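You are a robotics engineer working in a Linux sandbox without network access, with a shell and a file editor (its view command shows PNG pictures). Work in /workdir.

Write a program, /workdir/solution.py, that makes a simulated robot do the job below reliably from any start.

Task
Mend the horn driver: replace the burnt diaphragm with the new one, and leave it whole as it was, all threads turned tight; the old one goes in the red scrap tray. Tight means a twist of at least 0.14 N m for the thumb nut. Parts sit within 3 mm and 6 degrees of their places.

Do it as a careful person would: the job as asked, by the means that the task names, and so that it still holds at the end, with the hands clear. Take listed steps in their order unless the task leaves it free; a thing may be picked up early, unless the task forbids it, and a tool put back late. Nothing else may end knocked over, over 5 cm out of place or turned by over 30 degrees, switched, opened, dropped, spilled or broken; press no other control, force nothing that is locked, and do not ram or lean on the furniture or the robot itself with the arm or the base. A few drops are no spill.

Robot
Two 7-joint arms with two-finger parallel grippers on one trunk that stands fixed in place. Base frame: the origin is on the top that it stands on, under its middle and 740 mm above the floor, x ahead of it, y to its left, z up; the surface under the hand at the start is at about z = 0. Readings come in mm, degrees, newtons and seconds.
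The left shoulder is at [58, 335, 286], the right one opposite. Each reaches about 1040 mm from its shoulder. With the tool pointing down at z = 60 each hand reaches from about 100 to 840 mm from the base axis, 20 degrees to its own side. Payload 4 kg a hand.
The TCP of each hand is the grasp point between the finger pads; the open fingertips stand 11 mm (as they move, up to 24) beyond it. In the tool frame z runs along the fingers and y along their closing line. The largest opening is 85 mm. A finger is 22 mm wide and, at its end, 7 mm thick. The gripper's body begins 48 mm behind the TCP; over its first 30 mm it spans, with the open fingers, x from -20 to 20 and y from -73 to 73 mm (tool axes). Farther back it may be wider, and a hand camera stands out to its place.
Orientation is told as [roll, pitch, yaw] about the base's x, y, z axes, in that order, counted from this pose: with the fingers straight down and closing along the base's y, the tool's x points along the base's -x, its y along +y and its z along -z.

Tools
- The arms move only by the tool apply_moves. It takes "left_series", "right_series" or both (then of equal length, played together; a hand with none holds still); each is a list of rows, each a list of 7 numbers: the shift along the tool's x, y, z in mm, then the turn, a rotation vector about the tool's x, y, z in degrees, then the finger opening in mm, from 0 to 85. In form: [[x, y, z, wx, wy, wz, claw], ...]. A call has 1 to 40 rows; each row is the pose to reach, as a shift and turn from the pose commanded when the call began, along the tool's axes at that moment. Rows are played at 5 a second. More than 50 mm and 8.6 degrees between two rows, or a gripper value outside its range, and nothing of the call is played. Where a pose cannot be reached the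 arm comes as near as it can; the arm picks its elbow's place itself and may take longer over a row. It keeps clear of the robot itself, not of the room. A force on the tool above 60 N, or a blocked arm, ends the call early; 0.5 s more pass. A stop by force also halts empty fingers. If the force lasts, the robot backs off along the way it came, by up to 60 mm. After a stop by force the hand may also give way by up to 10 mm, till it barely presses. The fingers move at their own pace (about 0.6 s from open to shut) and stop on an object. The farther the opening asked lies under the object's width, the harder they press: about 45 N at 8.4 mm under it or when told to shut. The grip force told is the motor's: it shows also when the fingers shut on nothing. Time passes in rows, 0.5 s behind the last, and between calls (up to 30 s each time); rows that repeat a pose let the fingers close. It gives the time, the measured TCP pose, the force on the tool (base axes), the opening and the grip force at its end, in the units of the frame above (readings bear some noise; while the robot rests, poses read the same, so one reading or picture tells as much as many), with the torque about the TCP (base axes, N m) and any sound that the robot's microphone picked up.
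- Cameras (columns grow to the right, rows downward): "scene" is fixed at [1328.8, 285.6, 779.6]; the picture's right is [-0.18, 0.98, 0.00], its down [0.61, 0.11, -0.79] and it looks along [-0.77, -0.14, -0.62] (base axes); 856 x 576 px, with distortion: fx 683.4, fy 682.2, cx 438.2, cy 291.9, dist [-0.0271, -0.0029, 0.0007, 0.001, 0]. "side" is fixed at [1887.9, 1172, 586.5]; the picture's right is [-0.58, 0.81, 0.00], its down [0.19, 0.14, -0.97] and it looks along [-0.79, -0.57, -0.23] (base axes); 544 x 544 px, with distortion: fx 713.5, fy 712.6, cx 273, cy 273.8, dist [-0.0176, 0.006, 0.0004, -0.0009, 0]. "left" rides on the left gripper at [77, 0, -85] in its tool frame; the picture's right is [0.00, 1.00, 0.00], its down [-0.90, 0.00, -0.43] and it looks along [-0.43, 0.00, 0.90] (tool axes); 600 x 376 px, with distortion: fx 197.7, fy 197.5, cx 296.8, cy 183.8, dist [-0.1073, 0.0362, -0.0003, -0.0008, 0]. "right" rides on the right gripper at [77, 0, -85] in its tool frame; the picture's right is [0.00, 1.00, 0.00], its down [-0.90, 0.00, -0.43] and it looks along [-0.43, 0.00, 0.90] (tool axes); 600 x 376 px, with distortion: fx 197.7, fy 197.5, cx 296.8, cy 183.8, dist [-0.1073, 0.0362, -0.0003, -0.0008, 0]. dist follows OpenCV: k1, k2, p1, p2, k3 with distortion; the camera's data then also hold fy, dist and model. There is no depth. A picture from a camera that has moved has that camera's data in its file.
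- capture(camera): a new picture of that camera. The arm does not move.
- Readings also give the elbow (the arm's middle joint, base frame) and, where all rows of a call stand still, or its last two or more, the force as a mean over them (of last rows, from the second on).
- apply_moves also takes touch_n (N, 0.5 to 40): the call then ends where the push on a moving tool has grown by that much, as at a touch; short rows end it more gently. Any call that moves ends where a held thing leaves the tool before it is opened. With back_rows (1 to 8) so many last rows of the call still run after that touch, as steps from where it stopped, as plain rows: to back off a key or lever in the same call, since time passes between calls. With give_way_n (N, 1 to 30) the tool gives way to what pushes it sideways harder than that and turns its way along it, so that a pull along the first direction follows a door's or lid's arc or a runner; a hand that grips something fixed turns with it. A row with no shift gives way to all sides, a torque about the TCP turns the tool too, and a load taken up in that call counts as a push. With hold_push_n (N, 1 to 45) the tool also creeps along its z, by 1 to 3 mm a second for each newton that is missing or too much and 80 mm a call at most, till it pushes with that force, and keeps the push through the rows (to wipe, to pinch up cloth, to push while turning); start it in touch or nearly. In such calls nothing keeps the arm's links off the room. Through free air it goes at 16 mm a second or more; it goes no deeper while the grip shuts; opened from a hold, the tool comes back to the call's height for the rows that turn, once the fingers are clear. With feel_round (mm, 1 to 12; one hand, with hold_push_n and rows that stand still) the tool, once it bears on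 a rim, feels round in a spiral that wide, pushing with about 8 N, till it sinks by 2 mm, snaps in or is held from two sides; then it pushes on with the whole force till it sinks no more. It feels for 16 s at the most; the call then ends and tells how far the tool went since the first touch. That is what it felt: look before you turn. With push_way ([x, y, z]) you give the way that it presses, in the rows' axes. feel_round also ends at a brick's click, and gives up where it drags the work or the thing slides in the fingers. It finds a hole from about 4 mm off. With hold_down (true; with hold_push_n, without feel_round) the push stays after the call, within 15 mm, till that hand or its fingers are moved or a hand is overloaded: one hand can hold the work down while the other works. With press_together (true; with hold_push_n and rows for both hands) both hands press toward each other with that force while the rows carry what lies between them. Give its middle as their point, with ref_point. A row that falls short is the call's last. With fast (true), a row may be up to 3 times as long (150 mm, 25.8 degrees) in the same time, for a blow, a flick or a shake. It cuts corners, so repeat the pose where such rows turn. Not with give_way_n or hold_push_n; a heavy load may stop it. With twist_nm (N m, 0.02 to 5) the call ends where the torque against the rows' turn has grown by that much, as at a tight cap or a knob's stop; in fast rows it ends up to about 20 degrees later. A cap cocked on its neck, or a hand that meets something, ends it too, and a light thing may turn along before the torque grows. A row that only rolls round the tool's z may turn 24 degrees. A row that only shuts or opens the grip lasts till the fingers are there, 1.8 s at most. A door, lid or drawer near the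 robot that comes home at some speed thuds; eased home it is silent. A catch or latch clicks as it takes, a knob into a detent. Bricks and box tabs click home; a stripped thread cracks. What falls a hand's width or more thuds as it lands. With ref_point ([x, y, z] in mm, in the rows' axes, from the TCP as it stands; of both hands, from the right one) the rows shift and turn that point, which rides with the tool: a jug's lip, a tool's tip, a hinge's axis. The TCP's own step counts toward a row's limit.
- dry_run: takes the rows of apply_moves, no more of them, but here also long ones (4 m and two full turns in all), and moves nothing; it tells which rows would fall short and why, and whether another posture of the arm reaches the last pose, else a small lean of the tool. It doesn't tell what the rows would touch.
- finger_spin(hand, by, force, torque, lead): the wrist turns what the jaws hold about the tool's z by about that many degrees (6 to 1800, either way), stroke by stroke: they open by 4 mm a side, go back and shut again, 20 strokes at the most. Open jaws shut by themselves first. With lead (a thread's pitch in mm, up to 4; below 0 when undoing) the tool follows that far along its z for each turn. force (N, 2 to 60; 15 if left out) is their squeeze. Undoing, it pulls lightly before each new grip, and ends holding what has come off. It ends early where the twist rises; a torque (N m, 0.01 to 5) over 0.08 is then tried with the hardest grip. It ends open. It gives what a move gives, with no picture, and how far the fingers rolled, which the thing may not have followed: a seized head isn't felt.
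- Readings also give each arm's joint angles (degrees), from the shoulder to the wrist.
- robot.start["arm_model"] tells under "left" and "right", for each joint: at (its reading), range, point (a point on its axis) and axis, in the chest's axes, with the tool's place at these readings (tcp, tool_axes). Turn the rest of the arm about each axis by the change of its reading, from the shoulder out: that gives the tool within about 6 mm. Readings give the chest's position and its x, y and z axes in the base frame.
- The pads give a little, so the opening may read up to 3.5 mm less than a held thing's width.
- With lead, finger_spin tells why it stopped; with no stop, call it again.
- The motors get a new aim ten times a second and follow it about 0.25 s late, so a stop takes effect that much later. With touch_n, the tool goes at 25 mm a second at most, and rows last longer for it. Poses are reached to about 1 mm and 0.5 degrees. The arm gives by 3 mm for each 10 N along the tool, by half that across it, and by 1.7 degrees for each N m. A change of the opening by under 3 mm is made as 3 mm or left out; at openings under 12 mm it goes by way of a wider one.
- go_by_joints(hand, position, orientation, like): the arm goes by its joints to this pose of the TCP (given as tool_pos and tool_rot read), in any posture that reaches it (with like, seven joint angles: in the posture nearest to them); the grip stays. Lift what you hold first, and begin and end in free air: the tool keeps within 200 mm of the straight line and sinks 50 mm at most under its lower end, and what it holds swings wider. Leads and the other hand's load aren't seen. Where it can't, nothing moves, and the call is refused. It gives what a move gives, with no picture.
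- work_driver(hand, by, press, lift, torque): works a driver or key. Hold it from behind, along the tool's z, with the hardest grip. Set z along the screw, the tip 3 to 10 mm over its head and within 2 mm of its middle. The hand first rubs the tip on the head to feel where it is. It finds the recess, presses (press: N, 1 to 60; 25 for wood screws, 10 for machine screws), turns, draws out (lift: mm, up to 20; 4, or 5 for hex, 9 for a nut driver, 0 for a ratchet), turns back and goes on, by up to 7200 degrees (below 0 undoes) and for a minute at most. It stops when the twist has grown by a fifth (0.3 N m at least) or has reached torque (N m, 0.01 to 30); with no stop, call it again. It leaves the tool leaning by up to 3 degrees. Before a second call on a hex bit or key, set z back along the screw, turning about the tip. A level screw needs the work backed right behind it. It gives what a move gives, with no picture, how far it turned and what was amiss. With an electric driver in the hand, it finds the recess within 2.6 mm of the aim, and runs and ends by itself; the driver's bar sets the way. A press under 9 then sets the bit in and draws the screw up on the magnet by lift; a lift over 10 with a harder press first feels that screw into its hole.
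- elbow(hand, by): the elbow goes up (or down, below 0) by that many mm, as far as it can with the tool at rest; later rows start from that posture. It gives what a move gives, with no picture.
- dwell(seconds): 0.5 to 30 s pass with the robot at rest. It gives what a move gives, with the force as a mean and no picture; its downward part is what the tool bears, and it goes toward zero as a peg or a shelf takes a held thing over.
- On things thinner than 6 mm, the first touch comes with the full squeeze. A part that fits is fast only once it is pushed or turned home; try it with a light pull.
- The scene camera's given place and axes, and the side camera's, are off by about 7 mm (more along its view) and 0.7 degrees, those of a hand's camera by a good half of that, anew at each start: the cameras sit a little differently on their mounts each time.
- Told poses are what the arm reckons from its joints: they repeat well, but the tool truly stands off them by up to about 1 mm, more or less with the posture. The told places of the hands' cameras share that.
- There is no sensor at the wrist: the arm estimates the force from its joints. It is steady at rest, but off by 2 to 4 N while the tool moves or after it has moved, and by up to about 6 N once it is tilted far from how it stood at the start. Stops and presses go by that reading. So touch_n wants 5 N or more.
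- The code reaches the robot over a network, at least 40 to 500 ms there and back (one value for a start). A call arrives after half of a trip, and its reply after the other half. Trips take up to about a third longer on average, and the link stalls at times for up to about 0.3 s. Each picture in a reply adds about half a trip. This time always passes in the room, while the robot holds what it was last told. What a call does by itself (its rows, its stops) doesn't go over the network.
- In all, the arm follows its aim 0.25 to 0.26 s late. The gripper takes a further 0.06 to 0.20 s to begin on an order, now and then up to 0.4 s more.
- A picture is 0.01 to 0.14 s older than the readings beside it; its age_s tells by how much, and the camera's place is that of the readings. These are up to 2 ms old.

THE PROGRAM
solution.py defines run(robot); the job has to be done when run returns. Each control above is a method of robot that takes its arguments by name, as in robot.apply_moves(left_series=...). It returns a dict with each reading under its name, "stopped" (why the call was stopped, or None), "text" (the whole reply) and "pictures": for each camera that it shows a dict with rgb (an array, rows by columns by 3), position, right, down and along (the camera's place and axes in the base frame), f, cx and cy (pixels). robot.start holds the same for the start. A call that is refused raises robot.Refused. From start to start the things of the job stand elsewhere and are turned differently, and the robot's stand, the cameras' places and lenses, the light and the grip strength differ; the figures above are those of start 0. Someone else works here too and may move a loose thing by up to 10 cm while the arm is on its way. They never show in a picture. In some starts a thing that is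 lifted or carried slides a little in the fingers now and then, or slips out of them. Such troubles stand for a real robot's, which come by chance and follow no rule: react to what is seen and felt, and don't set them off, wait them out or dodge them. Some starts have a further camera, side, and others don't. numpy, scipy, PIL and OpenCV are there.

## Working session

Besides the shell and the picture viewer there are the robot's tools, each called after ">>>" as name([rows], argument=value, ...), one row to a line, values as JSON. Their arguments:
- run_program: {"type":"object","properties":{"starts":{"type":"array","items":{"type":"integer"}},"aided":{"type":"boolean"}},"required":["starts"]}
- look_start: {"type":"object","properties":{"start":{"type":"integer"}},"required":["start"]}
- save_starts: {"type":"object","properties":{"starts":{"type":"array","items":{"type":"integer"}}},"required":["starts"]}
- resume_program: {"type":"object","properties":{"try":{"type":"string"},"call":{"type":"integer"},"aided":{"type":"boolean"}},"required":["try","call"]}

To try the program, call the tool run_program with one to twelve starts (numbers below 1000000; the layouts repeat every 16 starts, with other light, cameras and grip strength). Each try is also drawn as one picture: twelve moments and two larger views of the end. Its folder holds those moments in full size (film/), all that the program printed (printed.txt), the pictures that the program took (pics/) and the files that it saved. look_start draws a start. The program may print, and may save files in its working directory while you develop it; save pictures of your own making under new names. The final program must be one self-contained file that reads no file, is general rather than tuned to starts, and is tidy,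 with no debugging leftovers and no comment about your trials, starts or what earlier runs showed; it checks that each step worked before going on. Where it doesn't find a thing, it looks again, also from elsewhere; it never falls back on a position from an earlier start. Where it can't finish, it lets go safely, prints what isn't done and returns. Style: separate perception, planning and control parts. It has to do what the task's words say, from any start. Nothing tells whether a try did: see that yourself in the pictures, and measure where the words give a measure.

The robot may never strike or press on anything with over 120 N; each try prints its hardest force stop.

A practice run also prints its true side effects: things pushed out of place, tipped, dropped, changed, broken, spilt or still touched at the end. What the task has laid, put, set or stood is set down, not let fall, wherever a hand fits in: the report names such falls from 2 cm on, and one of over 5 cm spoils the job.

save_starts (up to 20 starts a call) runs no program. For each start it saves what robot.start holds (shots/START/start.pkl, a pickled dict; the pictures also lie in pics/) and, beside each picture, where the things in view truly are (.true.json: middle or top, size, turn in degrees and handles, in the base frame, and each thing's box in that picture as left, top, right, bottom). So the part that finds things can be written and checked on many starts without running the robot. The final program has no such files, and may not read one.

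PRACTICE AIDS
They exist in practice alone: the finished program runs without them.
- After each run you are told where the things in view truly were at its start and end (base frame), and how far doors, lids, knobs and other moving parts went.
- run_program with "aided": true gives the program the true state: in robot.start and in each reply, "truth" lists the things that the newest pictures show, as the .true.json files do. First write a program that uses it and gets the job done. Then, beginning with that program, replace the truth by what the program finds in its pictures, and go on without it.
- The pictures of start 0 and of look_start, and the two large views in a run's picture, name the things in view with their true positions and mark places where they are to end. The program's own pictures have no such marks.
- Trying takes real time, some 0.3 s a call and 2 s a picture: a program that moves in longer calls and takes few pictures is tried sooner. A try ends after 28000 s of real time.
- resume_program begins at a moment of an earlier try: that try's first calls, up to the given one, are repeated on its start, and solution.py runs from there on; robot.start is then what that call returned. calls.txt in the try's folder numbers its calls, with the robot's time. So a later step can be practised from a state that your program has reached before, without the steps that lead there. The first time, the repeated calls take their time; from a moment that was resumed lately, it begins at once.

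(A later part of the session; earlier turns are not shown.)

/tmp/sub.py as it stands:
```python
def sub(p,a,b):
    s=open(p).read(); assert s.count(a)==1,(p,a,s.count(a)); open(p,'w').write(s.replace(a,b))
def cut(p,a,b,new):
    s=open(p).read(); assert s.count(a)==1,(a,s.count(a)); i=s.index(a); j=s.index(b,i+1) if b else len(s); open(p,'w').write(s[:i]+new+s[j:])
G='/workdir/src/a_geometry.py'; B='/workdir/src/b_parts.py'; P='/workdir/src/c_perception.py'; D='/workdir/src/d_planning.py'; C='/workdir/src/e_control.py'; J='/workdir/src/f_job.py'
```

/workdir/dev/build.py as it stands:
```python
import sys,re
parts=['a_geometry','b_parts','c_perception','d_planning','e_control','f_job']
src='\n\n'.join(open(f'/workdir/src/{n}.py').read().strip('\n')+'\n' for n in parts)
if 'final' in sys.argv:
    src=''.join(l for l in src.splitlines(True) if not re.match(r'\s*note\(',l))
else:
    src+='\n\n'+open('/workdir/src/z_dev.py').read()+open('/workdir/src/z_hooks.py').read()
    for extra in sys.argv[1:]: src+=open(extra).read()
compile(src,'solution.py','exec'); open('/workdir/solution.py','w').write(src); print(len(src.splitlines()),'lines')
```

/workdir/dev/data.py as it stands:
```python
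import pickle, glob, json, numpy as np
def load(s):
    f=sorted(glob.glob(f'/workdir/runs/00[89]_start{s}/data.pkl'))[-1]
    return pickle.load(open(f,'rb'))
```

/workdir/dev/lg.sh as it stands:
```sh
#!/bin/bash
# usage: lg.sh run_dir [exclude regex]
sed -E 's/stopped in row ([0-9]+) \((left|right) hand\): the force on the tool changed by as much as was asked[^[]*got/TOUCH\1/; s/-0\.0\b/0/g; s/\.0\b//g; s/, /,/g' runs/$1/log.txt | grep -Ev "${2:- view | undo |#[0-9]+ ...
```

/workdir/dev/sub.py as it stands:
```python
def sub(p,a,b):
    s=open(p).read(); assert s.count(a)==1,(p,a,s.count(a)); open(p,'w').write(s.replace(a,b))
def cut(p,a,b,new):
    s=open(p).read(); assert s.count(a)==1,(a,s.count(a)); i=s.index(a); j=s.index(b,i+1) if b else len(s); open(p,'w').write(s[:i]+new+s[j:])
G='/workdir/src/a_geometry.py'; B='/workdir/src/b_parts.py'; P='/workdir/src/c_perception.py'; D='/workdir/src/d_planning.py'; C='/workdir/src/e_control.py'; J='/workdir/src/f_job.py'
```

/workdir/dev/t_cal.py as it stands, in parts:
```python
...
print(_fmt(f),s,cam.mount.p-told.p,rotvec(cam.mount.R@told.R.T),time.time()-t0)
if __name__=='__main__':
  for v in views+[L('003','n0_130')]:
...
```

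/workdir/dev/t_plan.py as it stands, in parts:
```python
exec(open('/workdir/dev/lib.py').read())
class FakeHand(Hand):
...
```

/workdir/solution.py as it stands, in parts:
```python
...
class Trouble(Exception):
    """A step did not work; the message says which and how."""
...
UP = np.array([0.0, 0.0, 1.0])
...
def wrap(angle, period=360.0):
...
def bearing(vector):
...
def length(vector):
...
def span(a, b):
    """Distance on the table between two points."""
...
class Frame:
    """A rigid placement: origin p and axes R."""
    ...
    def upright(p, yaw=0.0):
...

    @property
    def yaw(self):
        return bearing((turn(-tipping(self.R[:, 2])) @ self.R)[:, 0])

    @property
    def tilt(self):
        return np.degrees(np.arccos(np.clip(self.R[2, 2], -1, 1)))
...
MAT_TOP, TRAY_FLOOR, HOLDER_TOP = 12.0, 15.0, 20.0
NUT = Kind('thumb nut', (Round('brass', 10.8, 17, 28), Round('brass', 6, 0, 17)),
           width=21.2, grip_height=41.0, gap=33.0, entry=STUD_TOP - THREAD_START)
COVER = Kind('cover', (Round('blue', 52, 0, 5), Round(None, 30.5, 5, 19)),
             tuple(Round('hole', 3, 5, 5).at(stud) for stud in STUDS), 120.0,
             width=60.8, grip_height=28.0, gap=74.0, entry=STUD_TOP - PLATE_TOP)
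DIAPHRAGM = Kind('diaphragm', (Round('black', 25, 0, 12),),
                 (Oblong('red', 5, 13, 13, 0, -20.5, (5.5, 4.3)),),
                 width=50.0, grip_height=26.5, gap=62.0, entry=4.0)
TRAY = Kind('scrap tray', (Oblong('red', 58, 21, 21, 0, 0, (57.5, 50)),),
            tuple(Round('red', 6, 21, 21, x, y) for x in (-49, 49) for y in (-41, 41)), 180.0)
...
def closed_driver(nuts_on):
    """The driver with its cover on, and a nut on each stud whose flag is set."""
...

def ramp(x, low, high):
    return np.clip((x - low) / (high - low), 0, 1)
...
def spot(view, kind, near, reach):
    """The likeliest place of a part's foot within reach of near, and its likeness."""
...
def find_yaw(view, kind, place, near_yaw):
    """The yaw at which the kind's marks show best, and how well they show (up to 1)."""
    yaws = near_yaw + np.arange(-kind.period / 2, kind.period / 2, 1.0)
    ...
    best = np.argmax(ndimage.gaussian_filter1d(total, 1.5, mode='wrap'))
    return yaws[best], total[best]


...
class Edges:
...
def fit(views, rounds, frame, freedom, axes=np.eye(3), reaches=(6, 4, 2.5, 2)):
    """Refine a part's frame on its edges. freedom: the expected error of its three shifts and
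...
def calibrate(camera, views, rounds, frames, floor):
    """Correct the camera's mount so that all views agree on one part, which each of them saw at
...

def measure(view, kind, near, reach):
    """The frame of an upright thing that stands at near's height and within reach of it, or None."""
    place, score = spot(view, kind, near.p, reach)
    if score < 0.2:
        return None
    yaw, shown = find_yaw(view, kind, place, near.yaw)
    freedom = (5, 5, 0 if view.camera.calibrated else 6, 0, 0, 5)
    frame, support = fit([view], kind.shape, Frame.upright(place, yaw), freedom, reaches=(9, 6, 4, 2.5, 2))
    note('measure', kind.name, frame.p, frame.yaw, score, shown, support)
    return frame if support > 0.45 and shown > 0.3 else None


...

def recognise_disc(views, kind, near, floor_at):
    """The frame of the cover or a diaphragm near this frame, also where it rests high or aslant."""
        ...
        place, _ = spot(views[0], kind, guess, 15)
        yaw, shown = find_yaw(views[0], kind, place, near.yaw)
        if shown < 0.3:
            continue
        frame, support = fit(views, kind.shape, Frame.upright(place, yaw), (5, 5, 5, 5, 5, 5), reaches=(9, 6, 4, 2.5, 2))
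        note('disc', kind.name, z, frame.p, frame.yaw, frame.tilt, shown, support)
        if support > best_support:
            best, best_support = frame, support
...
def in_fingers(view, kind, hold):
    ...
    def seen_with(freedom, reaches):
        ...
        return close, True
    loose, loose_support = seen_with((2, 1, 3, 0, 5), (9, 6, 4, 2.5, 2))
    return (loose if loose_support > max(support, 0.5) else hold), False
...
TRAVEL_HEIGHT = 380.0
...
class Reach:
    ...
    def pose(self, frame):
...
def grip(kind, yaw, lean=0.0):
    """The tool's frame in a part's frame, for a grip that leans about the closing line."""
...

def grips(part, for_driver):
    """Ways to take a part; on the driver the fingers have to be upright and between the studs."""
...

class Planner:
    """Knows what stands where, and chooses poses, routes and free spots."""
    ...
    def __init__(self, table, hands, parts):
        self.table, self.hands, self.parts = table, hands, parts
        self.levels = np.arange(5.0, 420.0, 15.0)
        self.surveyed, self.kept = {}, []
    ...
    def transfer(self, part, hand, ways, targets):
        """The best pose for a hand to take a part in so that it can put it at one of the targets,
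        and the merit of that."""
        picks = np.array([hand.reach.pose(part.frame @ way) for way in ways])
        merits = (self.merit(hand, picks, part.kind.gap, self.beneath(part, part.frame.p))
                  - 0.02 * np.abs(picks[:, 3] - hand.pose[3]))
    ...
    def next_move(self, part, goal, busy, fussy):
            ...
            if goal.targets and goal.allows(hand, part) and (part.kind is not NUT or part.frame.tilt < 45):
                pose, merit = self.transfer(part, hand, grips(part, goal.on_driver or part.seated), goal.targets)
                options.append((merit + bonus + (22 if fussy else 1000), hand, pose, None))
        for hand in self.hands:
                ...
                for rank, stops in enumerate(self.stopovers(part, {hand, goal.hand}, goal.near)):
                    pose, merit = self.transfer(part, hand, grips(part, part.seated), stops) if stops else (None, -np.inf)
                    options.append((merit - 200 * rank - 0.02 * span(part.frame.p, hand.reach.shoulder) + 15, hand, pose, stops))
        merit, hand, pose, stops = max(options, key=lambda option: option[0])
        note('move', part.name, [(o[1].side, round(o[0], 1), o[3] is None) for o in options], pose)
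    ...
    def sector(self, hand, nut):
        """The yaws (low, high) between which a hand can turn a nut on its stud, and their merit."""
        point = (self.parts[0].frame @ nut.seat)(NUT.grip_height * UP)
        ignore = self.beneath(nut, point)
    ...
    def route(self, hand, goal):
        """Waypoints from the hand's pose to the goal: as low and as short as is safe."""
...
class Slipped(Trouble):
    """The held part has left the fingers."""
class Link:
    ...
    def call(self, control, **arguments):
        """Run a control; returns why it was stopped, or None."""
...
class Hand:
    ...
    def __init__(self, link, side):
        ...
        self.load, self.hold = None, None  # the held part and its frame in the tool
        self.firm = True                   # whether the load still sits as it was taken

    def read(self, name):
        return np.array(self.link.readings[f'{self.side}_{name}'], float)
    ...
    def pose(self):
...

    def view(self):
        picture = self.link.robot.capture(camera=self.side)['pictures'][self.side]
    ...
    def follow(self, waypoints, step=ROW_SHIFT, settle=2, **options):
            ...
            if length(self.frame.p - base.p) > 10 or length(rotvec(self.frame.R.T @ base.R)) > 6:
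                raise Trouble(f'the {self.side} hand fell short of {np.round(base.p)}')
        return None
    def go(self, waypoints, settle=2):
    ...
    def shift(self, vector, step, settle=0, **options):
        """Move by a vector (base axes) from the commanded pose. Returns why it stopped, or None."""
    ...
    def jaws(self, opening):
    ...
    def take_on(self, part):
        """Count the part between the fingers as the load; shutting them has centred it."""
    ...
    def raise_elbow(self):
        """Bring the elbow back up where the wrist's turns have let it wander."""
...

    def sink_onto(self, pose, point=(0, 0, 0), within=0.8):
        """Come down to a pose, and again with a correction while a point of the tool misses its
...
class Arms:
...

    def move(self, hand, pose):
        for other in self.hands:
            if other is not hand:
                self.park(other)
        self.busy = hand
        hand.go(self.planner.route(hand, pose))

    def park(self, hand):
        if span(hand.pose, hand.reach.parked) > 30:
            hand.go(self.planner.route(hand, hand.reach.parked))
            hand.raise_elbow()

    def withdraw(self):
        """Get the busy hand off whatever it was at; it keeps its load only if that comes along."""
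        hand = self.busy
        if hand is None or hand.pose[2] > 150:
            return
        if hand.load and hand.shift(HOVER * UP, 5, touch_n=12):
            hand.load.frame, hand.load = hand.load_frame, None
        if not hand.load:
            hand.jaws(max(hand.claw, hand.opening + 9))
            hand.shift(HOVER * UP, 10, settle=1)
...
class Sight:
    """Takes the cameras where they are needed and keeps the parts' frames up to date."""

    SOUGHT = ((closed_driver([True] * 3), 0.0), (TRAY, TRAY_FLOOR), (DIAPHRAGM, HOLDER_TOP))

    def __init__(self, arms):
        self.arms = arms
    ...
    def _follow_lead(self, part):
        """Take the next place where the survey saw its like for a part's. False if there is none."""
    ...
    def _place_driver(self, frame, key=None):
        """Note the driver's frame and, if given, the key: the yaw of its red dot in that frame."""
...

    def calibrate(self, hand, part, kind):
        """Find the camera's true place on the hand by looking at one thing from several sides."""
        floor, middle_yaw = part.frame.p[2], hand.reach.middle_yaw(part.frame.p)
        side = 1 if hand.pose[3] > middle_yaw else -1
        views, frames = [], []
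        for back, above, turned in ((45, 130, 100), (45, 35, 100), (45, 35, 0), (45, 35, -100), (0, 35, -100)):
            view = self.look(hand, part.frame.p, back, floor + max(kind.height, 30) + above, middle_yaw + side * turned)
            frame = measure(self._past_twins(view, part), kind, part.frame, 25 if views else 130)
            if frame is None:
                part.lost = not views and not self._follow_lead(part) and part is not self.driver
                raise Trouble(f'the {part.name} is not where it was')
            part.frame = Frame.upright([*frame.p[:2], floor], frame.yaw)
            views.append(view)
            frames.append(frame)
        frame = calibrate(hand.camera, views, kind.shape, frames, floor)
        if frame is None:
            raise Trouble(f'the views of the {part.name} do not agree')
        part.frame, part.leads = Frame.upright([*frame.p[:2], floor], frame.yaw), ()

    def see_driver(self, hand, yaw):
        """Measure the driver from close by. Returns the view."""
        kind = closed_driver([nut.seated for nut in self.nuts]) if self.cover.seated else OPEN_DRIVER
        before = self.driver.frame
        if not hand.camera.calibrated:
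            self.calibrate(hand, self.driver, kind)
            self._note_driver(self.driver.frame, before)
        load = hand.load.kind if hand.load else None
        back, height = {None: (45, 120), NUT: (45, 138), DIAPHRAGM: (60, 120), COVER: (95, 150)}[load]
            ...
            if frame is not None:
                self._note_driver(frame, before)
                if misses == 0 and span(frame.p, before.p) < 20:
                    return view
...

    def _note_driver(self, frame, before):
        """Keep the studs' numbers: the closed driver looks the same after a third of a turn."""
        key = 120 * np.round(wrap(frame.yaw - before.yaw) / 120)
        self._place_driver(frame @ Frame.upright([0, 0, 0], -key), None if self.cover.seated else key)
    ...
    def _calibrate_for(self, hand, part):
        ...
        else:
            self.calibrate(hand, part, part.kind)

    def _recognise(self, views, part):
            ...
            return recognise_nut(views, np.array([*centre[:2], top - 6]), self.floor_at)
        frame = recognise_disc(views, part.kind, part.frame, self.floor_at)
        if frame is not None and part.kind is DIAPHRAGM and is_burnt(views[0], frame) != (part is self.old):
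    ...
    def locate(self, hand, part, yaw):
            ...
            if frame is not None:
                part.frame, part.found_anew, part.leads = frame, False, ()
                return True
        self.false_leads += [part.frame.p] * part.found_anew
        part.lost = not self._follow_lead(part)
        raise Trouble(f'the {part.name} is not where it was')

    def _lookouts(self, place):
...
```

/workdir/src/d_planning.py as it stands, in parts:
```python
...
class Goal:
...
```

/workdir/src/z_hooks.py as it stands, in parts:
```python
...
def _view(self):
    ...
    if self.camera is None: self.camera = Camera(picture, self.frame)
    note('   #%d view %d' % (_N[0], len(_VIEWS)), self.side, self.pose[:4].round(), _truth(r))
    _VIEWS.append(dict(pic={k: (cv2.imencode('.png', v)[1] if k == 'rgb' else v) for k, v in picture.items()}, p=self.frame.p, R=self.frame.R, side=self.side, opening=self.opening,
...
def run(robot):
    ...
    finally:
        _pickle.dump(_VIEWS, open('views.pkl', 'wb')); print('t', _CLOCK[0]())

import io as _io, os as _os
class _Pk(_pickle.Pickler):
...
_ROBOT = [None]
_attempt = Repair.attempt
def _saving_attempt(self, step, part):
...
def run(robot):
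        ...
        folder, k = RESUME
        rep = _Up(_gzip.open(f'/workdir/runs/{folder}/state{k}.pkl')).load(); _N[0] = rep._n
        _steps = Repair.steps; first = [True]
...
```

```bash
cd /workdir && python3 - <<'E'
exec(open('/workdir/dev/sub.py').read())
# marks need not show once the yaw is known
sub(P,'''def measure(view, kind, near, reach):
    """The frame of an upright thing that stands at near's height and within reach of it, or None."""
    place, score = spot(view, kind, near.p, reach)
    if score < 0.2:
        return None
    yaw, shown = find_yaw(view, kind, place, near.yaw)
    freedom = (5, 5, 0 if view.camera.calibrated else 6, 0, 0, 5)
    frame, support = fit([view], kind.shape, Frame.upright(place, yaw), freedom, reaches=(9, 6, 4, 2.5, 2))
    note('measure', kind.name, frame.p, frame.yaw, score, shown, support)
    return frame if support > 0.45 and shown > 0.3 else None
''','''def measure(view, kind, near, reach, need_marks=True):
    """The frame of an upright thing that stands at near's height and within reach of it, or None."""
    place, score = spot(view, kind, near.p, reach)
    yaw = find_yaw(view, kind, place, near.yaw)
    if score < 0.2 or (yaw is None and need_marks):
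        note('unmeasured', kind.name, place, score, yaw)
        return None
    guess = Frame.upright(place, near.yaw if yaw is None else yaw)
    freedom = (5, 5, 0 if view.camera.calibrated else 6, 0, 0, 5)
    frame, support = fit([view], kind.shape, guess, freedom, reaches=WIDE_SEARCH)
    note('measure', kind.name, frame.p, frame.yaw, score, yaw, support)
    return frame if support > 0.45 else None
''')
sub(P,'''    """The yaw at which the kind's marks show best, and how well they show (up to 1)."""''','''    """The yaw at which the kind's marks show best, or None if they don't show."""''')
sub(P,"    return yaws[best], total[best]\n","    return yaws[best] if total[best] > 0.27 else None\n")
sub(P,"def ramp(x, low, high):","WIDE_SEARCH = (9, 6, 4, 2.5, 2)  # pixels within which edges are sought, round after round\n\n\ndef ramp(x, low, high):")
sub(P,"def recognise_disc(views, kind, near, floor_at):","def recognise_disc(views, kind, near, floor_at, need_marks):")
sub(P,'''        yaw, shown = find_yaw(views[0], kind, place, near.yaw)
        if shown < 0.3:
            continue
        frame, support = fit(views, kind.shape, Frame.upright(place, yaw), (5, 5, 5, 5, 5, 5), reaches=(9, 6, 4, 2.5, 2))
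        note('disc', kind.name, z, frame.p, frame.yaw, frame.tilt, shown, support)
''','''        yaws = [find_yaw(view, kind, place, near.yaw) for view in views] + [None if need_marks else near.yaw]
        yaw = next((yaw for yaw in yaws if yaw is not None), None)
        if yaw is None:
            continue
        frame, support = fit(views, kind.shape, Frame.upright(place, yaw), (5,) * 6, reaches=WIDE_SEARCH)
        note('disc', kind.name, z, frame.p, frame.yaw, frame.tilt, yaws[0], support)
''')
sub(P,"seen_with((2, 1, 3, 0, 5), (9, 6, 4, 2.5, 2))","seen_with((2, 1, 3, 0, 5), WIDE_SEARCH)")
sub(J,"        frame = recognise_disc(views, part.kind, part.frame, self.floor_at)","        frame = recognise_disc(views, part.kind, part.frame, self.floor_at, need_marks=part is self.new)")
cut(J,"    def calibrate(self, hand, part, kind):","    def see_driver(",'''    def calibrate(self, hand, part, kind):
        """Find the camera's true place on the hand by looking at one thing from several sides.
        Returns the thing's frame."""
        near, floor = part.frame, part.frame.p[2]
        middle_yaw = hand.reach.middle_yaw(near.p)
        side = 1 if hand.pose[3] > middle_yaw else -1
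        views, frames = [], []
        for back, above, turned in self.CALIBRATION_VIEWS:
            view = self.look(hand, near.p, back, floor + max(kind.height, 30) + above, middle_yaw + side * turned)
            view = self._past_twins(view, part)
            frame = measure(view, kind, near, 25 if views else 130, need_marks=not views)
            if frame is not None:
                near = Frame.upright([*frame.p[:2], floor], frame.yaw)
                views.append(view)
                frames.append(frame)
            elif not views and turned <= 0:
                break
        if not views:
            part.lost = not self._follow_lead(part) and part is not self.driver
            raise Trouble(f'the {part.name} is not where it was')
        part.frame, part.leads = Frame.upright(near.p, part.frame.yaw), ()
        frame = calibrate(hand.camera, views, kind.shape, frames, floor) if len(views) > 3 else None
        if frame is None:
            raise Trouble(f'the views of the {part.name} do not agree')
        return Frame.upright([*frame.p[:2], floor], frame.yaw)

''')
sub(J,'''    SOUGHT = ((closed_driver([True] * 3), 0.0), (TRAY, TRAY_FLOOR), (DIAPHRAGM, HOLDER_TOP))
''','''    SOUGHT = ((closed_driver([True] * 3), 0.0), (TRAY, TRAY_FLOOR), (DIAPHRAGM, HOLDER_TOP))
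    CALIBRATION_VIEWS = ((45, 130, 100), (45, 35, 100), (45, 35, 0), (45, 35, -100), (0, 35, -100))
''')
sub(J,'''        before = self.driver.frame
        if not hand.camera.calibrated:
            self.calibrate(hand, self.driver, kind)
            self._note_driver(self.driver.frame, before)
''','''        if not hand.camera.calibrated:
            self._note_driver(self.calibrate(hand, self.driver, kind))
''')
sub(J,"                self._note_driver(frame, before)\n","                self._note_driver(frame)\n")
sub(J,'''    def _note_driver(self, frame, before):''','''    def _note_driver(self, frame):''')
sub(J,"wrap(frame.yaw - before.yaw) / 120","wrap(frame.yaw - self.driver.frame.yaw) / 120")
sub(J,"            self.calibrate(hand, part, part.kind)\n","            part.frame = self.calibrate(hand, part, part.kind)\n")
sub(J,'''                part.frame, part.found_anew, part.leads = frame, False, ()
                return True
''','''                part.frame, part.found_anew, part.leads = frame, False, ()
                if part is self.cover:
                    part.seated = length(frame.p - self.driver.frame(part.seat.p)) < 3
                    self._place_driver(self.driver.frame)
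                return True
''')
# grips over the driver
cut(D,"def grips(part, for_driver):","class Planner:",'''def grips(part, driver, for_driver):
    """Ways to take a part. Where it lies on the driver or is to go there, the fingers have to be
    upright and between the studs."""
    kind = part.kind
    if kind is NUT:
        if part.frame.tilt < 45:
            return [grip(kind, yaw) for yaw in range(0, 360, 15)]
        yaws = (0, 180) if part.frame.tilt < 135 else range(0, 360, 15)
        leans = (60, 90) if part.frame.tilt < 135 else (150,)
        return [grip(kind, yaw, sign * lean) for yaw in yaws for lean in leans for sign in (1, -1)]
    if span(part.frame.p, driver.frame.p) < 25:
        twist = wrap(driver.frame.yaw - part.frame.yaw, 60)
        return [grip(kind, twist + yaw) for yaw in range(30, 360, 60) if abs(twist) < 8 or not for_driver]
    if for_driver or kind is COVER:
        return [grip(kind, yaw) for yaw in range(30, 360, 60)]
    return [grip(kind, yaw, lean) for yaw in range(0, 360, 15)
            for lean in (0, 6, -6, 11, -11, 16, -16, 23, -23, 31, -31)]


''')
sub(D,"        self.table, self.hands, self.parts = table, hands, parts\n","        self.table, self.hands, self.parts, self.driver = table, hands, parts, parts[0]\n")
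sub(D,"(self.parts[0].frame @ nut.seat)","(self.driver.frame @ nut.seat)")
sub(D,'''        picks = np.array([hand.reach.pose(part.frame @ way) for way in ways])
''','''        if not ways or not targets:
            return None, -np.inf
        picks = np.array([hand.reach.pose(part.frame @ way) for way in ways])
''')
sub(D,"                pose, merit = self.transfer(part, hand, grips(part, goal.on_driver or part.seated), goal.targets)\n","                pose, merit = self.transfer(part, hand, grips(part, self.driver, goal.on_driver), goal.targets)\n")
sub(D,'''                    pose, merit = self.transfer(part, hand, grips(part, part.seated), stops) if stops else (None, -np.inf)
                    options.append((merit - 200 * rank - 0.02 * span(part.frame.p, hand.reach.shoulder) + 15, hand, pose, stops))
''','''                    pose, merit = self.transfer(part, hand, grips(part, self.driver, False), stops)
                    merit += 15 - 200 * rank - 0.02 * span(part.frame.p, hand.reach.shoulder)
                    options.append((merit, hand, pose, stops))
''')
# posture reset
sub(C,'''        self.firm = True                   # whether the load still sits as it was taken
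''','''        self.firm = True                   # whether the load still sits as it was taken
        self.fell_short = False
''')
sub(C,'''    def view(self):''','''    @property
    def strayed(self):
        """Whether the arm has drifted into a posture in which its joints run into their ends."""
        return self.fell_short or (not self.load and abs(self.read('joint angles')[2]) > 90)

    def view(self):''')
sub(C,'''                raise Trouble(f'the {self.side} hand fell short''','''                self.fell_short = True
                raise Trouble(f'the {self.side} hand fell short''')
sub(C,'''    def sink_onto(''','''    def straighten(self):
        """Go by the joints to the parked pose, in the plain posture with the elbow up."""
        parked = self.reach.parked
        like = [-self.sign * bearing(parked[:3] - self.reach.shoulder), 10, 0, 80, 0, 90, 0]
        self.link.call('go_by_joints', hand=self.side, position=parked[:3].tolist(),
                       orientation=[0.0, 0.0, float(wrap(parked[3]))], like=[float(angle) for angle in like])
        self.fell_short = False
        note('straighten', self.pose, self.read('joint angles'))

    def sink_onto(''')
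cut(J,"    def move(self, hand, pose):","    def withdraw(self):",'''    def move(self, hand, pose):
        for other in sorted(self.hands, key=lambda other: other is hand):
            if other is not hand or hand.strayed:
                self.park(other)
        self.busy = hand
        hand.go(self.planner.route(hand, pose))

    def park(self, hand):
        """Take a hand out of the way, and set the arm's posture right there."""
        parked = hand.reach.parked
        if span(hand.pose, parked) > 30:
            with suppress(Trouble):
                hand.go(self.planner.route(hand, parked))
                hand.raise_elbow()
        if hand.strayed or span(hand.pose, parked) > 30:
            hand.shift((TRAVEL_HEIGHT - hand.pose[2]) * UP, 30, settle=1)
            if hand.pose[2] < TRAVEL_HEIGHT - 40:
                raise Trouble(f'the {hand.side} hand cannot get out of the way')
            hand.straighten()

''')
sub('/workdir/src/z_hooks.py',"self.side, self.pose[:4].round(), _truth(r))","self.side, self.pose[:4].round(), 'j3', self.read('joint angles')[2].round(), _truth(r))")
E
cat > /tmp/x.py <<'E'
RESUME=('014_start1', 4)
UNTIL=6
_lift = Handling.lift
_done = set()
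def lift(self, hand, part):
    if part.name not in _done:
        _done.add(part.name)
        part.seated = False; hand.take_on(part)
        hand.shift(9 * UP, 8, settle=1); hand.jaws(85); hand.load = None; part.frame = hand.load_frame; part.lost = True
        raise Slipped('test slip')
    return _lift(self, hand, part)
Handling.lift = lift
_search = Sight.search
def search(self, part):
    _search(self, part)
    for h in self.arms.hands:
        h.fell_short = part is self.cover
Sight.search = search
_ld = _Up.load
def load(self):
    rep = _ld(self); rep.planner.driver = rep.sight.driver
    for h in rep.arms.hands: h.fell_short = False
    return rep
_Up.load = load
E
python3 dev/build.py /tmp/x.py; python3 -m pyflakes solution.py 2>&1 | head
```

```text
2170 lines
python3.13: No module named pyflakes
```

>>> resume_program(try="014_start1", call=159, aided=true)

```text
start 1: the program ran to its end; ended at 638 s after 84 calls; force stops 0; side effects: none; picture: runs/016_start1/film.png
truly, at the start (base frame, mm): horn driver middle [294.0, 242.0, 34.0], turned 108.0 degrees; new diaphragm middle [721.0, -423.0, 27.0], turned 4.0 degrees; driver back cover middle [294.0, 242.0, 62.0], turned 108.0 degrees; thumb nut middle [254.0, 230.0, 71.0], turned 108.0 degrees; thumb nut middle [325.0, 214.0, 71.0], turned 108.0 degrees; thumb nut middle [303.0, 284.0, 71.0], turned 108.0 degrees; red scrap tray top [700.0, -285.0, 15.0], turned -179.0 degrees; horn driver leaflet middle [656.0, -33.0, 133.0], turned -2.0 degrees; teal tour t-shirt middle [734.0, 249.0, 41.0], its own corners (two of the hem, then the upper outer ends) [[690.0, 113.0, 2.0], [716.0, 249.0, 1.0], [811.0, 163.0, 3.0], [655.0, 179.0, 1.0]], the middle of its top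 edge [743.0, 388.0, 9.0], 13% lying open
truly, at the end (base frame, mm): horn driver middle [295.0, 242.0, 34.0], turned 108.0 degrees; new diaphragm middle [721.0, -423.0, 27.0], turned 4.0 degrees; driver back cover middle [456.0, 205.0, 10.0], turned 90.0 degrees; thumb nut middle [216.0, 146.0, 14.0], turned -103.0 degrees; thumb nut middle [261.0, 25.0, 14.0], turned -135.0 degrees; thumb nut middle [350.0, 25.0, 14.0], turned -165.0 degrees; burnt diaphragm middle [701.0, -285.0, 23.0], turned 46.0 degrees; red scrap tray top [700.0, -285.0, 15.0], turned -179.0 degrees
test slip; trying again
test slip; trying again
The horn driver is mended.
t 638.2
```

```bash
cd /workdir; bash dev/lg.sh 016_start1 'undo|sink|turner|view|TOUCH| touch | bare |tighten|pull|state|search' 150 | tail -n +8 | cut -c1-130
```

```text
  483.5 measure horn driver [293.32,242.42,1.11] -12.89 0.96 -12.44 0.92
  492.2 elbow [102.24,402.6,697.96] [-11.1,519.8,655] [79,418.1,697.2]
  498 measure horn driver [293.45,242.42,0.5] -12.92 0.93 -13.89 0.93
  498 calibrate [0.44,-0.44,1.38,0.27,-0.39,-0.32,-0.17,-0.07,0.03,0.67] [0.95,0.95,0.98,0.92,0.94]
  504.7 measure horn driver [294.5,242.33,0] -12.2 0.94 -12.48 0.97
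  504.7 move cover [('right',np.float64(73.2),False),('left',np.float64(80.9),False)] [294.5,242.33,80,-102.2,0,0]
  510.2 grasp cover 60.9 31
  512.8 TROUBLE test slip
  528.2 move cover [('right',np.float64(72.9),False),('left',np.float64(80.5),False)] [295,240,80,-102.2,0,0]
  538.4 straighten [260.4,-676.8,379.8,-240,-0.01,0.22] [-59.3,11.9,0.9,79.7,0,88.6,0.3]
  541.8 straighten [259.2,676.3,380,-120,0,0] [-58.7,11.7,2.1,79.8,-0.4,88.5,0.7]
  545.7 spot cover [294.4,241.4,52] 0.94
  547.6 disc cover 52 [295.06,241.86,52.75] -13.59 1.65 None 0.74
  547.6 move cover [('right',np.float64(73.2),False),('left',np.float64(80.9),False)] [294.5,242.33,80,-102.2,0,0]
  553.3 grasp cover 60.9 31
  557.3 held cover [-0.7,0.02,27.8] [-0.82,-0.07,0.36] [0,0.14,0.41] 0.93
  563.6 down cover -0.25 [1,0.3,-0.1]
  566.4 STEP put the burnt diaphragm in the tray
  566.4 move burnt diaphragm [('right',np.float64(92.6),True)] [294.5,242.33,78.5,-222.2,0,0]
  577.3 measure horn driver [293.06,242.61,0] 107.1 0.87 108.8 0.71
  577.3 move burnt diaphragm [('right',np.float64(103),True)] [293.06,242.61,78.5,-222.9,0,0]
  583.5 grasp burnt diaphragm 49.6 37.6
  586.5 TROUBLE test slip
  597.2 move burnt diaphragm [('right',np.float64(101.8),True)] [295,240,78.5,17.1,0,0]
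  599.7 spot burnt diaphragm [291.5,242.5,51] 0.64
  601.5 disc diaphragm 52 [292.84,241.43,54.74] 103.99 3.72 104.1 0.76
  601.5 shine 40.44 38.72
  601.5 move burnt diaphragm [('right',np.float64(102.4),True)] [293,241.75,81.24,17.1,0,0]
  607.4 grasp burnt diaphragm 50 38.3
  615.5 held diaphragm [0.57,-0.03,26.96] [-1.18,-0.03,1.55] [0,0.31,-1.35] 0.93
  615.5 measure scrap tray [700.34,-284.76,15] 1.25 0.79 2 1
  623.2 down burnt diaphragm 2.1 [1.1,-0.1,0.8]
  630.5 measure scrap tray [699.3,-284.76,15] 1.24 0.61 1.25 1
  630.5 measure diaphragm [700.54,-284.82,15] 46.3 0.76 44.25 0.91
  638.2 elbow [103.66,-405.51,697.22] [-24.1,-559,629] [86,-417.1,696.8]
```

```bash
cd /workdir && cat > /tmp/pre.py <<'E'
def load_rep(robot, folder, k):
    _ROBOT[0] = robot
    rep = _Up(_gzip.open(f'/workdir/runs/{folder}/state{k}.pkl')).load(); _N[0] = rep._n
    rep.planner.driver = rep.sight.driver
    for h in rep.arms.hands: h.fell_short = False
    _CLOCK[0] = lambda: rep.arms.hands[0].link.readings['t']
    Repair.attempt = _attempt
    return rep
def guarded(f):
    def run(robot):
        try: f(robot)
        except Exception: note(_tb.format_exc()); print(_tb.format_exc()[-600:])
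        finally: _pickle.dump(_VIEWS, open('views.pkl', 'wb'))
    return run
def regain(rep, nut):
    def step(nut):
        hand, low, high = rep.handling.turner(nut)
        seat = rep.sight.driver.frame @ nut.seat
        targets = tuple(seat @ Frame.upright([0, 0, 0], yaw) for yaw in range(0, 360, 45))
        h = rep.handling.fetch(nut, Goal(hand, seat.p, targets, True))
        rep.handling.fit(h, high); note('FITTED', nut.name); print('fitted', nut.name)
        h.shift(30 * UP, 8)
        rep.handling.put_aside(h, Goal(h, seat.p))
    try: rep.attempt(step, nut)
    except Trouble as t: print('FAILED', t); rep.arms.withdraw()
E
cat > /tmp/x.py <<'E'
@guarded
def run(robot):
    rep = load_rep(robot, '014_start1', 4); H, P, S = rep.handling, rep.planner, rep.sight
    right, left = rep.arms.hands
    def reposition(nut, ways, posture, place):
        right.claw = NUT.gap
        S.locate(right, nut, right.reach.middle_yaw(nut.frame.p))
        targets = [Frame.upright(place, yaw) @ posture for yaw in range(0, 360, 30)]
        pose, merit = P.transfer(nut, right, ways, targets); note('REPOS', pose, merit)
        H.grasp(right, nut, pose); H.lift(right, nut); H.set_down(right, targets)
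    a, b, c = S.nuts
    n = max(S.nuts, key=lambda n: n.frame.p[0])
    place = n.frame.p * [1, 1, 0] + [20, 20, 0]
    reposition(n, [grip(NUT, y, l) for y in range(0, 360, 30) for l in (60, -60, 45, -45)], nut_postures()[2], place)
    note('NOW LYING'); n.lost = True
    regain(rep, n)
    reposition(n, [grip(NUT, y, l) for y in range(0, 360, 30) for l in (60, -60, 45, -45)], nut_postures()[2], place)
    reposition(n, [grip(NUT, y, l) for y in (0, 180) for l in (150, -150, 140, -140)], nut_postures()[1], place)
    note('NOW INVERTED'); n.lost = True
    regain(rep, n)
E
python3 dev/build.py /tmp/pre.py /tmp/x.py
```

```text
2191 lines
```

>>> resume_program(try="014_start1", call=159, aided=true)

```text
start 1: the program ran to its end; ended at 469 s after 8 calls; force stops 0; side effects: none; picture: runs/017_start1/film.png
truly, at the start (base frame, mm): horn driver middle [294.0, 242.0, 34.0], turned 108.0 degrees; new diaphragm middle [721.0, -423.0, 27.0], turned 4.0 degrees; driver back cover middle [294.0, 242.0, 62.0], turned 108.0 degrees; thumb nut middle [254.0, 230.0, 71.0], turned 108.0 degrees; thumb nut middle [325.0, 214.0, 71.0], turned 108.0 degrees; thumb nut middle [303.0, 284.0, 71.0], turned 108.0 degrees; red scrap tray top [700.0, -285.0, 15.0], turned -179.0 degrees; horn driver leaflet middle [656.0, -33.0, 133.0], turned -2.0 degrees; teal tour t-shirt middle [734.0, 249.0, 41.0], its own corners (two of the hem, then the upper outer ends) [[690.0, 113.0, 2.0], [716.0, 249.0, 1.0], [811.0, 163.0, 3.0], [655.0, 179.0, 1.0]], the middle of its top edge [743.0, 388.0, 9.0], 13% lying open
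truly, at the end (base frame, mm): horn driver middle [295.0, 242.0, 34.0], turned 108.0 degrees; new diaphragm middle [721.0, -423.0, 27.0], turned 4.0 degrees; driver back cover middle [295.0, 242.0, 62.0], turned 108.0 degrees; thumb nut middle [216.0, 146.0, 14.0], turned -103.0 degrees; thumb nut middle [261.0, 25.0, 14.0], turned -135.0 degrees; thumb nut middle [285.0, 83.0, 10.0], turned -175.0 degrees; red scrap tray top [700.0, -285.0, 15.0], turned -179.0 degrees; horn driver leaflet middle [656.0, -33.0, 133.0], turned -2.0 degrees; horn driver work board middle [557.0, -374.0, 10.0], turned 4.0 degrees; scrap tray middle [700.0, -285.0, 24.0], turned -179.0 degrees
~^^^^^^^^^^^^^^^^^^^^^^^^^^^^^^^^^^^^^^^^^^^^^^^^^^^^^^^^^^^^^^^^^^^^^^^^^^^^^^^^^^^^^^^^^^^^^^^^^^^^^^^
  File "solution.py", line 2181, in reposition
    H.grasp(right, nut, pose); H.lift(right, nut); H.set_down(right, targets)
    ~~~~~~~^^^^^^^^^^^^^^^^^^
  File "solution.py", line 1744, in grasp
    self.arms.move(hand, raised(pose, HOVER))
                         ~~~~~~^^^^^^^^^^^^^
  File "solution.py", line 122, in raised
    return pose + np.array([0, 0, by, 0, 0, 0])
           ~~~~~^~~~~~~~~~~~~~~~~~~~~~~~~~~~~~~
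TypeError: unsupported operand type(s) for +: 'NoneType' and 'float'
```

```bash
cd /workdir; bash dev/lg.sh 017_start1 'undo|sink|turner|view|TOUCH| touch | bare |tighten|pull|state|search|elbow|measure' 250 | sed 's/np.float64//g' | cut -c1-150
```

```text
  460.2 straighten [259.9,675.9,379.7,-120,0.22,-0.01] [-58.2,11.6,2.5,80.1,-0.4,88.2,0.6]
  464.1 spot thumb nut 1 [349.81,24.8,0] 0.91
  468.5 spot thumb nut 1 [312.77,-12.24,0] 0
  468.5 spot thumb nut 1 [287.77,82.76,0] 0.67
  468.5 REPOS None -inf
  468.5 Traceback (most recent call last):
  File "solution.py",line 2157,in run
    try: f(robot)
         ~^^^^^^^
  File "solution.py",line 2185,in run
    reposition(n,[grip(NUT,y,l) for y in range(0,360,30) for l in (60,-60,45,-45)],nut_postures()[2],place)
    ~~~~~~~~~~^^^^^^^^^^^^^^^^^^^^^^^^^^^^^^^^^^^^^^^^^^^^^^^^^^^^^^^^^^^^^^^^^^^^^^^^^^^^^^^^^^^^^^^^^^^^^^^^^^^^^^^
  File "solution.py",line 2181,in reposition
    H.grasp(right,nut,pose); H.lift(right,nut); H.set_down(right,targets)
    ~~~~~~~^^^^^^^^^^^^^^^^^^
  File "solution.py",line 1744,in grasp
    self.arms.move(hand,raised(pose,HOVER))
                         ~~~~~~^^^^^^^^^^^^^
  File "solution.py",line 122,in raised
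    return pose + np.array([0,0,by,0,0,0])
           ~~~~~^~~~~~~~~~~~~~~~~~~~~~~~~~~~~~~
TypeError: unsupported operand type(s) for +: 'NoneType' and 'float'
```

```bash
cd /workdir && python3 - <<'E'
s=open('/tmp/x.py').read()
s=s.replace("        S.locate(right, nut, right.reach.middle_yaw(nut.frame.p))\n","        while not S.locate(right, nut, right.reach.middle_yaw(nut.frame.p)): pass\n")
s=s.replace("""    reposition(n, [grip(NUT, y, l) for y in range(0, 360, 30) for l in (60, -60, 45, -45)], nut_postures()[2], place)
    note('NOW LYING'); n.lost = True
""","""    right.claw = NUT.gap; S.locate(right, n, right.reach.middle_yaw(n.frame.p))
    note('NOW LYING')
""",1)
open('/tmp/x.py','w').write(s)
E
python3 dev/build.py /tmp/pre.py /tmp/x.py
cat > dev/lq.sh <<'E'
#!/bin/bash
bash dev/lg.sh $1 "undo|sink|turner|view|TOUCH| touch | bare |tighten|pull|state|elbow|measure|shows nut${2:+|$2}" 250 | sed -E 's/np.float64//g; s/(\.[0-9])[0-9]\b/\1/g' | cut -c1-${3:-130}
E
```

```text
2191 lines
```

>>> resume_program(try="014_start1", call=159, aided=true)

```text
start 1: the program ran to its end; ended at 544 s after 49 calls; force stops 0; side effects: none; picture: runs/018_start1/film.png
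truly, at the start (base frame, mm): horn driver middle [294.0, 242.0, 34.0], turned 108.0 degrees; new diaphragm middle [721.0, -423.0, 27.0], turned 4.0 degrees; driver back cover middle [294.0, 242.0, 62.0], turned 108.0 degrees; thumb nut middle [254.0, 230.0, 71.0], turned 108.0 degrees; thumb nut middle [325.0, 214.0, 71.0], turned 108.0 degrees; thumb nut middle [303.0, 284.0, 71.0], turned 108.0 degrees; red scrap tray top [700.0, -285.0, 15.0], turned -179.0 degrees; horn driver leaflet middle [656.0, -33.0, 133.0], turned -2.0 degrees; teal tour t-shirt middle [734.0, 249.0, 41.0], its own corners (two of the hem, then the upper outer ends) [[690.0, 113.0, 2.0], [716.0, 249.0, 1.0], [811.0, 163.0, 3.0], [655.0, 179.0, 1.0]], the middle of its top edge [743.0, 388.0, 9.0], 13% lying open
truly, at the end (base frame, mm): horn driver middle [294.0, 242.0, 34.0], turned 108.0 degrees; new diaphragm middle [721.0, -423.0, 27.0], turned 4.0 degrees; driver back cover middle [294.0, 242.0, 62.0], turned 108.0 degrees; thumb nut middle [216.0, 146.0, 14.0], turned -103.0 degrees; thumb nut middle [261.0, 25.0, 14.0], turned -135.0 degrees; thumb nut middle [351.0, 26.0, 14.0], turned 45.0 degrees; red scrap tray top [700.0, -285.0, 15.0], turned -179.0 degrees; horn driver leaflet middle [656.0, -33.0, 133.0], turned -2.0 degrees; teal tour t-shirt middle [734.0, 249.0, 41.0], its own corners (two of the hem, then the upper outer ends) [[690.0, 113.0, 2.0], [716.0, 249.0, 1.0], [811.0, 163.0, 3.0], [655.0, 179.0, 1.0]], the middle of its top edge [743.0, 388.0, 9.0], 13% lying open
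fitted thumb nut 1
~^^^^^^^^^^^^^^^^^^^^^^^^^^^^^^^^^^^^^^^^^^^^^^^^^^^^^^^^^^^^^^^^^^^^^^^^^^^^^^^^^^^^^^^^^^^^^^^^^^^^^^^
  File "solution.py", line 2181, in reposition
    H.grasp(right, nut, pose); H.lift(right, nut); H.set_down(right, targets)
    ~~~~~~~^^^^^^^^^^^^^^^^^^
  File "solution.py", line 1744, in grasp
    self.arms.move(hand, raised(pose, HOVER))
                         ~~~~~~^^^^^^^^^^^^^
  File "solution.py", line 122, in raised
    return pose + np.array([0, 0, by, 0, 0, 0])
           ~~~~~^~~~~~~~~~~~~~~~~~~~~~~~~~~~~~~
TypeError: unsupported operand type(s) for +: 'NoneType' and 'float'
```

```bash
cd /workdir; bash dev/lq.sh 018_start1 search
```

```text
  460.2 straighten [260,675.9,379.8,-120,0.2,0.2] [-56.3,11.6,4.7,80,-0.7,88.4,1]
  464.2 spot thumb nut 1 [349.8,24.8,0] 0.9
  468.5 spot thumb nut 1 [312.7,-12.2,0] 0
  468.5 spot thumb nut 1 [285.7,82.7,0] 0.6
  468.5 NOW LYING
  468.5 move thumb nut 1 [('right',(95),True)] [285.7,82.7,41.1,-75,0,0]
  470.4 spot thumb nut 1 [280.7,87.7,0] 0.7
  472.1 nut [280.6,79.2,0] 0 [281.5,84.8,7.6] 0 0.6 0.3 1.6
  472.1 nut [277.4,83.8,28] 180 [281.5,84.8,7.6] 0 0.6 0.3 1.7
  472.1 nut [295.4,78.2,10.8] 90 [281.5,84.8,7.6] 0 0.8 0.5 2.2
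  472.1 move thumb nut 1 [('right',(-3.8),False),('right',(-134.2),False),('left',(-inf),False),('left',(-132.6),False)] [268.5,94
  479.5 grasp thumb nut 1 21.1 38.2
  493.9 down thumb nut 1 3.9 [2.6,0.4,1]
  496.6 move thumb nut 1 [('right',(1070.8),True)] [350.1,25.7,41.1,-105,0,0]
  501.6 spot thumb nut 1 [352.0,21.7,0] 0.9
  503.4 nut [352.4,21.3,0] 0 [352.3,20.4,20.0] 0 0.8 0.9 2.8
  503.4 nut [352.0,16.4,28] 180 [352.3,20.4,20.0] 0 0.7 0.4 1.9
  503.4 nut [351.7,34.9,10.8] 90 [352.3,20.4,20.0] 0 0.7 0.3 1.7
  503.4 move thumb nut 1 [('right',(1073.1),True)] [352.4,21.3,41.1,-90,0,0]
  511.1 grasp thumb nut 1 21.1 31.6
  516.3 held thumb nut [-0.7,-0.0,41.1] [-0.1,-0.0,-0.1] [0,-0.0,0] 1
  524.8 fit thumb nut 1 [-0.2,0.3,0.0] [2.1,-0.4,0.9]
  524.8 FITTED thumb nut 1
  529.1 held thumb nut [-0.9,-0.1,40.9] [0.2,0.0,0.1] [0,-0.0,0] 1
  535 down thumb nut 1 0.3 [0.5,0.4,2.1]
  541.9 spot thumb nut 1 [350.6,26.3,0] 0.9
  543.7 nut [350.7,26.1,0] 0 [350.5,25.6,21.3] 0 0.8 0.9 2.8
  543.7 nut [348.5,23.2,28] 180 [350.5,25.6,21.3] 0 0.7 0.3 1.7
  543.7 nut [363.6,36.9,10.8] 90 [350.5,25.6,21.3] 0 0.6 0.3 1.6
  543.7 REPOS None -inf
  543.7 Traceback (most recent call last):
  File "solution.py",line 2157,in run
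    try: f(robot)
         ~^^^^^^^
  File "solution.py",line 2188,in run
    reposition(n,[grip(NUT,y,l) for y in range(0,360,30) for l in (60,-60,45,-45)],nut_postures()[2],place)
    ~~~~~~~~~~^^^^^^^^^^^^^^^^^^^^^^^^^^^^^^^^^^^^^^^^^^^^^^^^^^^^^^^^^^^^^^^^^^^^^^^^^^^^^^^^^^^^^^^^^^^^^^^^^^^^^^^
  File "solution.py",line 2181,in reposition
    H.grasp(right,nut,pose); H.lift(right,nut); H.set_down(right,targets)
    ~~~~~~~^^^^^^^^^^^^^^^^^^
  File "solution.py",line 1744,in grasp
    self.arms.move(hand,raised(pose,HOVER))
                         ~~~~~~^^^^^^^^^^^^^
  File "solution.py",line 122,in raised
    return pose + np.array([0,0,by,0,0,0])
           ~~~~~^~~~~~~~~~~~~~~~~~~~~~~~~~~~~~~
TypeError: unsupported operand type(s) for +: 'NoneType' and 'float'
```

```bash
cd /workdir && cat > dev/t_topple.py <<'E'
exec(open('/workdir/dev/lib.py').read())
exec(open('/workdir/src/z_hooks.py').read().split('import io as _io')[1].split('\n',1)[1].split('_attempt = ')[0].replace('_pickle','pickle')); import gzip
def note(*a): pass
def load(run,k):
    rep=_Up(gzip.open(f'/workdir/runs/{run}/state{k}.pkl')).load(); rep.planner.driver=rep.sight.driver
    for h in rep.arms.hands: h.fell_short=False
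    return rep
def simulate(rep,nut):
    P=rep.planner; hand,low,high=rep.handling.turner(nut); seat=rep.sight.driver.frame@nut.seat
    goal=Goal(hand,seat.p,tuple(seat@Frame.upright([0,0,0],y) for y in range(0,360,45)),True); fussy=True; path=[]
    for k in range(5):
        try: h,pose,stops=P.next_move(nut,goal,None,fussy)
        except Trouble: return False,path
        path.append((h.side[0],int(length(pose[4:]))))
        if stops is None: return True,path
        h.load,h.hold=nut,tool_frame(pose).inverse()@nut.frame; put=None
        for st in P.stopovers(nut,{h,goal.hand},goal.near):
            put=P.put_pose(h,st) if st else None
            if put is not None: break
        h.load=None
        if put is None: return False,path+['noput']
        nut.frame=tool_frame(put)@h.hold; fussy=False
    return False,path
if __name__=='__main__':
  rng=np.random.default_rng(0); tot={}
  for run in sys.argv[2:]:
    rep=load(run,8); t=time.time(); out=[]
    for i in range(int(sys.argv[1])):
        nut=rep.sight.nuts[i%3]; keep=nut.frame
        while True:
            p=keep.p*[1,1,0]+polar(rng.uniform(50,100),rng.uniform(0,360))
            if rep.planner.table.at(rep.planner.elbow_room,p)>25 and all(span(p,o.frame.p)>o.kind.radius+30 for o in rep.sight.parts if o is not nut): break
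        inv=i%4==3; yaw=rng.uniform(0,360)
        nut.frame=Frame.upright(p,yaw)@nut_postures()[1 if inv else 2]
        ok,path=simulate(rep,nut); nut.frame=keep; tot.setdefault(inv,[]).append(ok)
        if not ok: out.append((int(inv),p[:2].round().tolist(),int(yaw),path))
    print(run,rep.sight.driver.frame.p[:2].round(),round(time.time()-t),out)
  print({k:(np.mean(v).round(2),len(v)) for k,v in tot.items()})
E
python3 dev/t_topple.py 16 014_start{2,3,5,6,7,8,9} 2>&1 | cut -c1-420
```

```text
014_start2 [334. 397.] 2 [(0, [327.0, 555.0], 292, [('l', 0), ('l', 0), ('l', 0), ('l', 0), ('l', 0)]), (0, [349.0, 251.0], 262, []), (1, [313.0, 505.0], 194, []), (0, [461.0, 347.0], 241, []), (0, [374.0, 538.0], 246, [('l', 0), ('l', 0), ('l', 0), ('l', 0), ('l', 0)]), (1, [339.0, 297.0], 111, []), (0, [220.0, 513.0], 121, [('l', 0), ('l', 0), ('l', 0), ('l', 0), ('l', 0)]), (0, [478.0, 266.0], 81, []), (1, [330.0,
014_start3 [357. 263.] 3 [(0, [386.0, 389.0], 223, [('l', 0), ('l', 0), ('l', 0), ('l', 0), ('l', 0)]), (0, [580.0, 144.0], 165, []), (0, [547.0, 250.0], 149, []), (1, [551.0, 364.0], 310, []), (0, [581.0, 149.0], 53, []), (0, [549.0, 266.0], 332, []), (0, [447.0, 303.0], 221, [('l', 0), ('l', 0), ('l', 0), ('l', 0), ('l', 0)]), (1, [476.0, 125.0], 5, [('r', 30), ('r', 0), ('r', 0), ('r', 0), ('r', 0)]), (0, [618.0, 
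014_start5 [407. 406.] 2 [(0, [440.0, 497.0], 15, []), (0, [227.0, 552.0], 298, [('l', 0), ('l', 0), ('l', 0), ('l', 0), ('l', 0)]), (0, [469.0, 282.0], 98, [('l', 0), ('l', 0), ('l', 0), ('l', 0), ('l', 0)]), (1, [460.0, 505.0], 45, []), (0, [243.0, 535.0], 175, [('l', 0), ('l', 0), ('l', 0), ('l', 0), ('l', 0)]), (0, [569.0, 263.0], 183, []), (0, [448.0, 532.0], 113, [('l', 0), ('l', 0), ('l', 0), ('l', 0), ('l', 0
014_start6 [360. 169.] 4 [(0, [182.0, 46.0], 178, [('l', 0), ('l', 0), ('l', 0), ('l', 0), ('l', 0)]), (0, [402.0, 301.0], 182, [('l', 0), ('r', 0), ('r', 0), ('r', 0), ('r', 0)]), (1, [270.0, 190.0], 290, []), (0, [393.0, -64.0], 288, []), (0, [513.0, 212.0], 217, [('l', 0), ('l', 0), ('l', 0), ('l', 0), ('l', 0)]), (0, [315.0, 73.0], 23, [('l', 0), ('l', 0), ('l', 0), ('l', 0), ('l', 0)]), (0, [504.0, 182.0], 174, 
014_start7 [365. 368.] 2 [(0, [448.0, 489.0], 181, [('l', 0), ('l', 0), ('l', 0), ('l', 0), ('l', 0)]), (0, [575.0, 324.0], 171, [('l', 0), ('l', 0), ('l', 0), ('l', 0), ('l', 0)]), (0, [263.0, 460.0], 105, [('l', 0), ('l', 0), ('l', 0), ('l', 0), ('l', 0)]), (1, [270.0, 467.0], 33, []), (0, [562.0, 401.0], 171, []), (0, [401.0, 483.0], 246, [('l', 0), ('l', 0), ('l', 0), ('l', 0), ('l', 0)]), (1, [572.0, 315.0], 209
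014_start8 [438. 282.] 3 [(0, [362.0, 474.0], 339, [('l', 0), ('l', 0), ('l', 0), ('l', 0), ('l', 0)]), (0, [251.0, 323.0], 80, [('r', 0), ('r', 0), ('r', 0), ('r', 0), ('r', 0)]), (1, [473.0, 420.0], 256, []), (0, [336.0, 408.0], 206, [('l', 0), ('l', 0), ('l', 0), ('l', 0), ('l', 0)]), (0, [465.0, 410.0], 332, [('l', 0), ('l', 0), ('l', 0), ('l', 0), ('l', 0)]), (1, [272.0, 174.0], 250, [('r', 30), ('l', 0), ('l', 
014_start9 [286. 173.] 3 [(0, [264.0, 345.0], 340, [('r', 0), ('r', 0), ('r', 0), ('r', 0), ('r', 0)]), (0, [407.0, 251.0], 296, [('l', 0), ('r', 0), ('r', 0), ('r', 0), ('r', 0)]), (1, [197.0, 321.0], 142, []), (0, [313.0, 340.0], 356, [('l', 0), ('l', 0), ('l', 0), ('l', 0), ('l', 0)]), (0, [196.0, 266.0], 345, [('r', 0), ('r', 0), ('r', 0), ('r', 0), ('r', 0)]), (1, [351.0, -141.0], 319, []), (0, [285.0, 359.0], 1
{False: (np.float64(0.19), 84), True: (np.float64(0.04), 28)}
```

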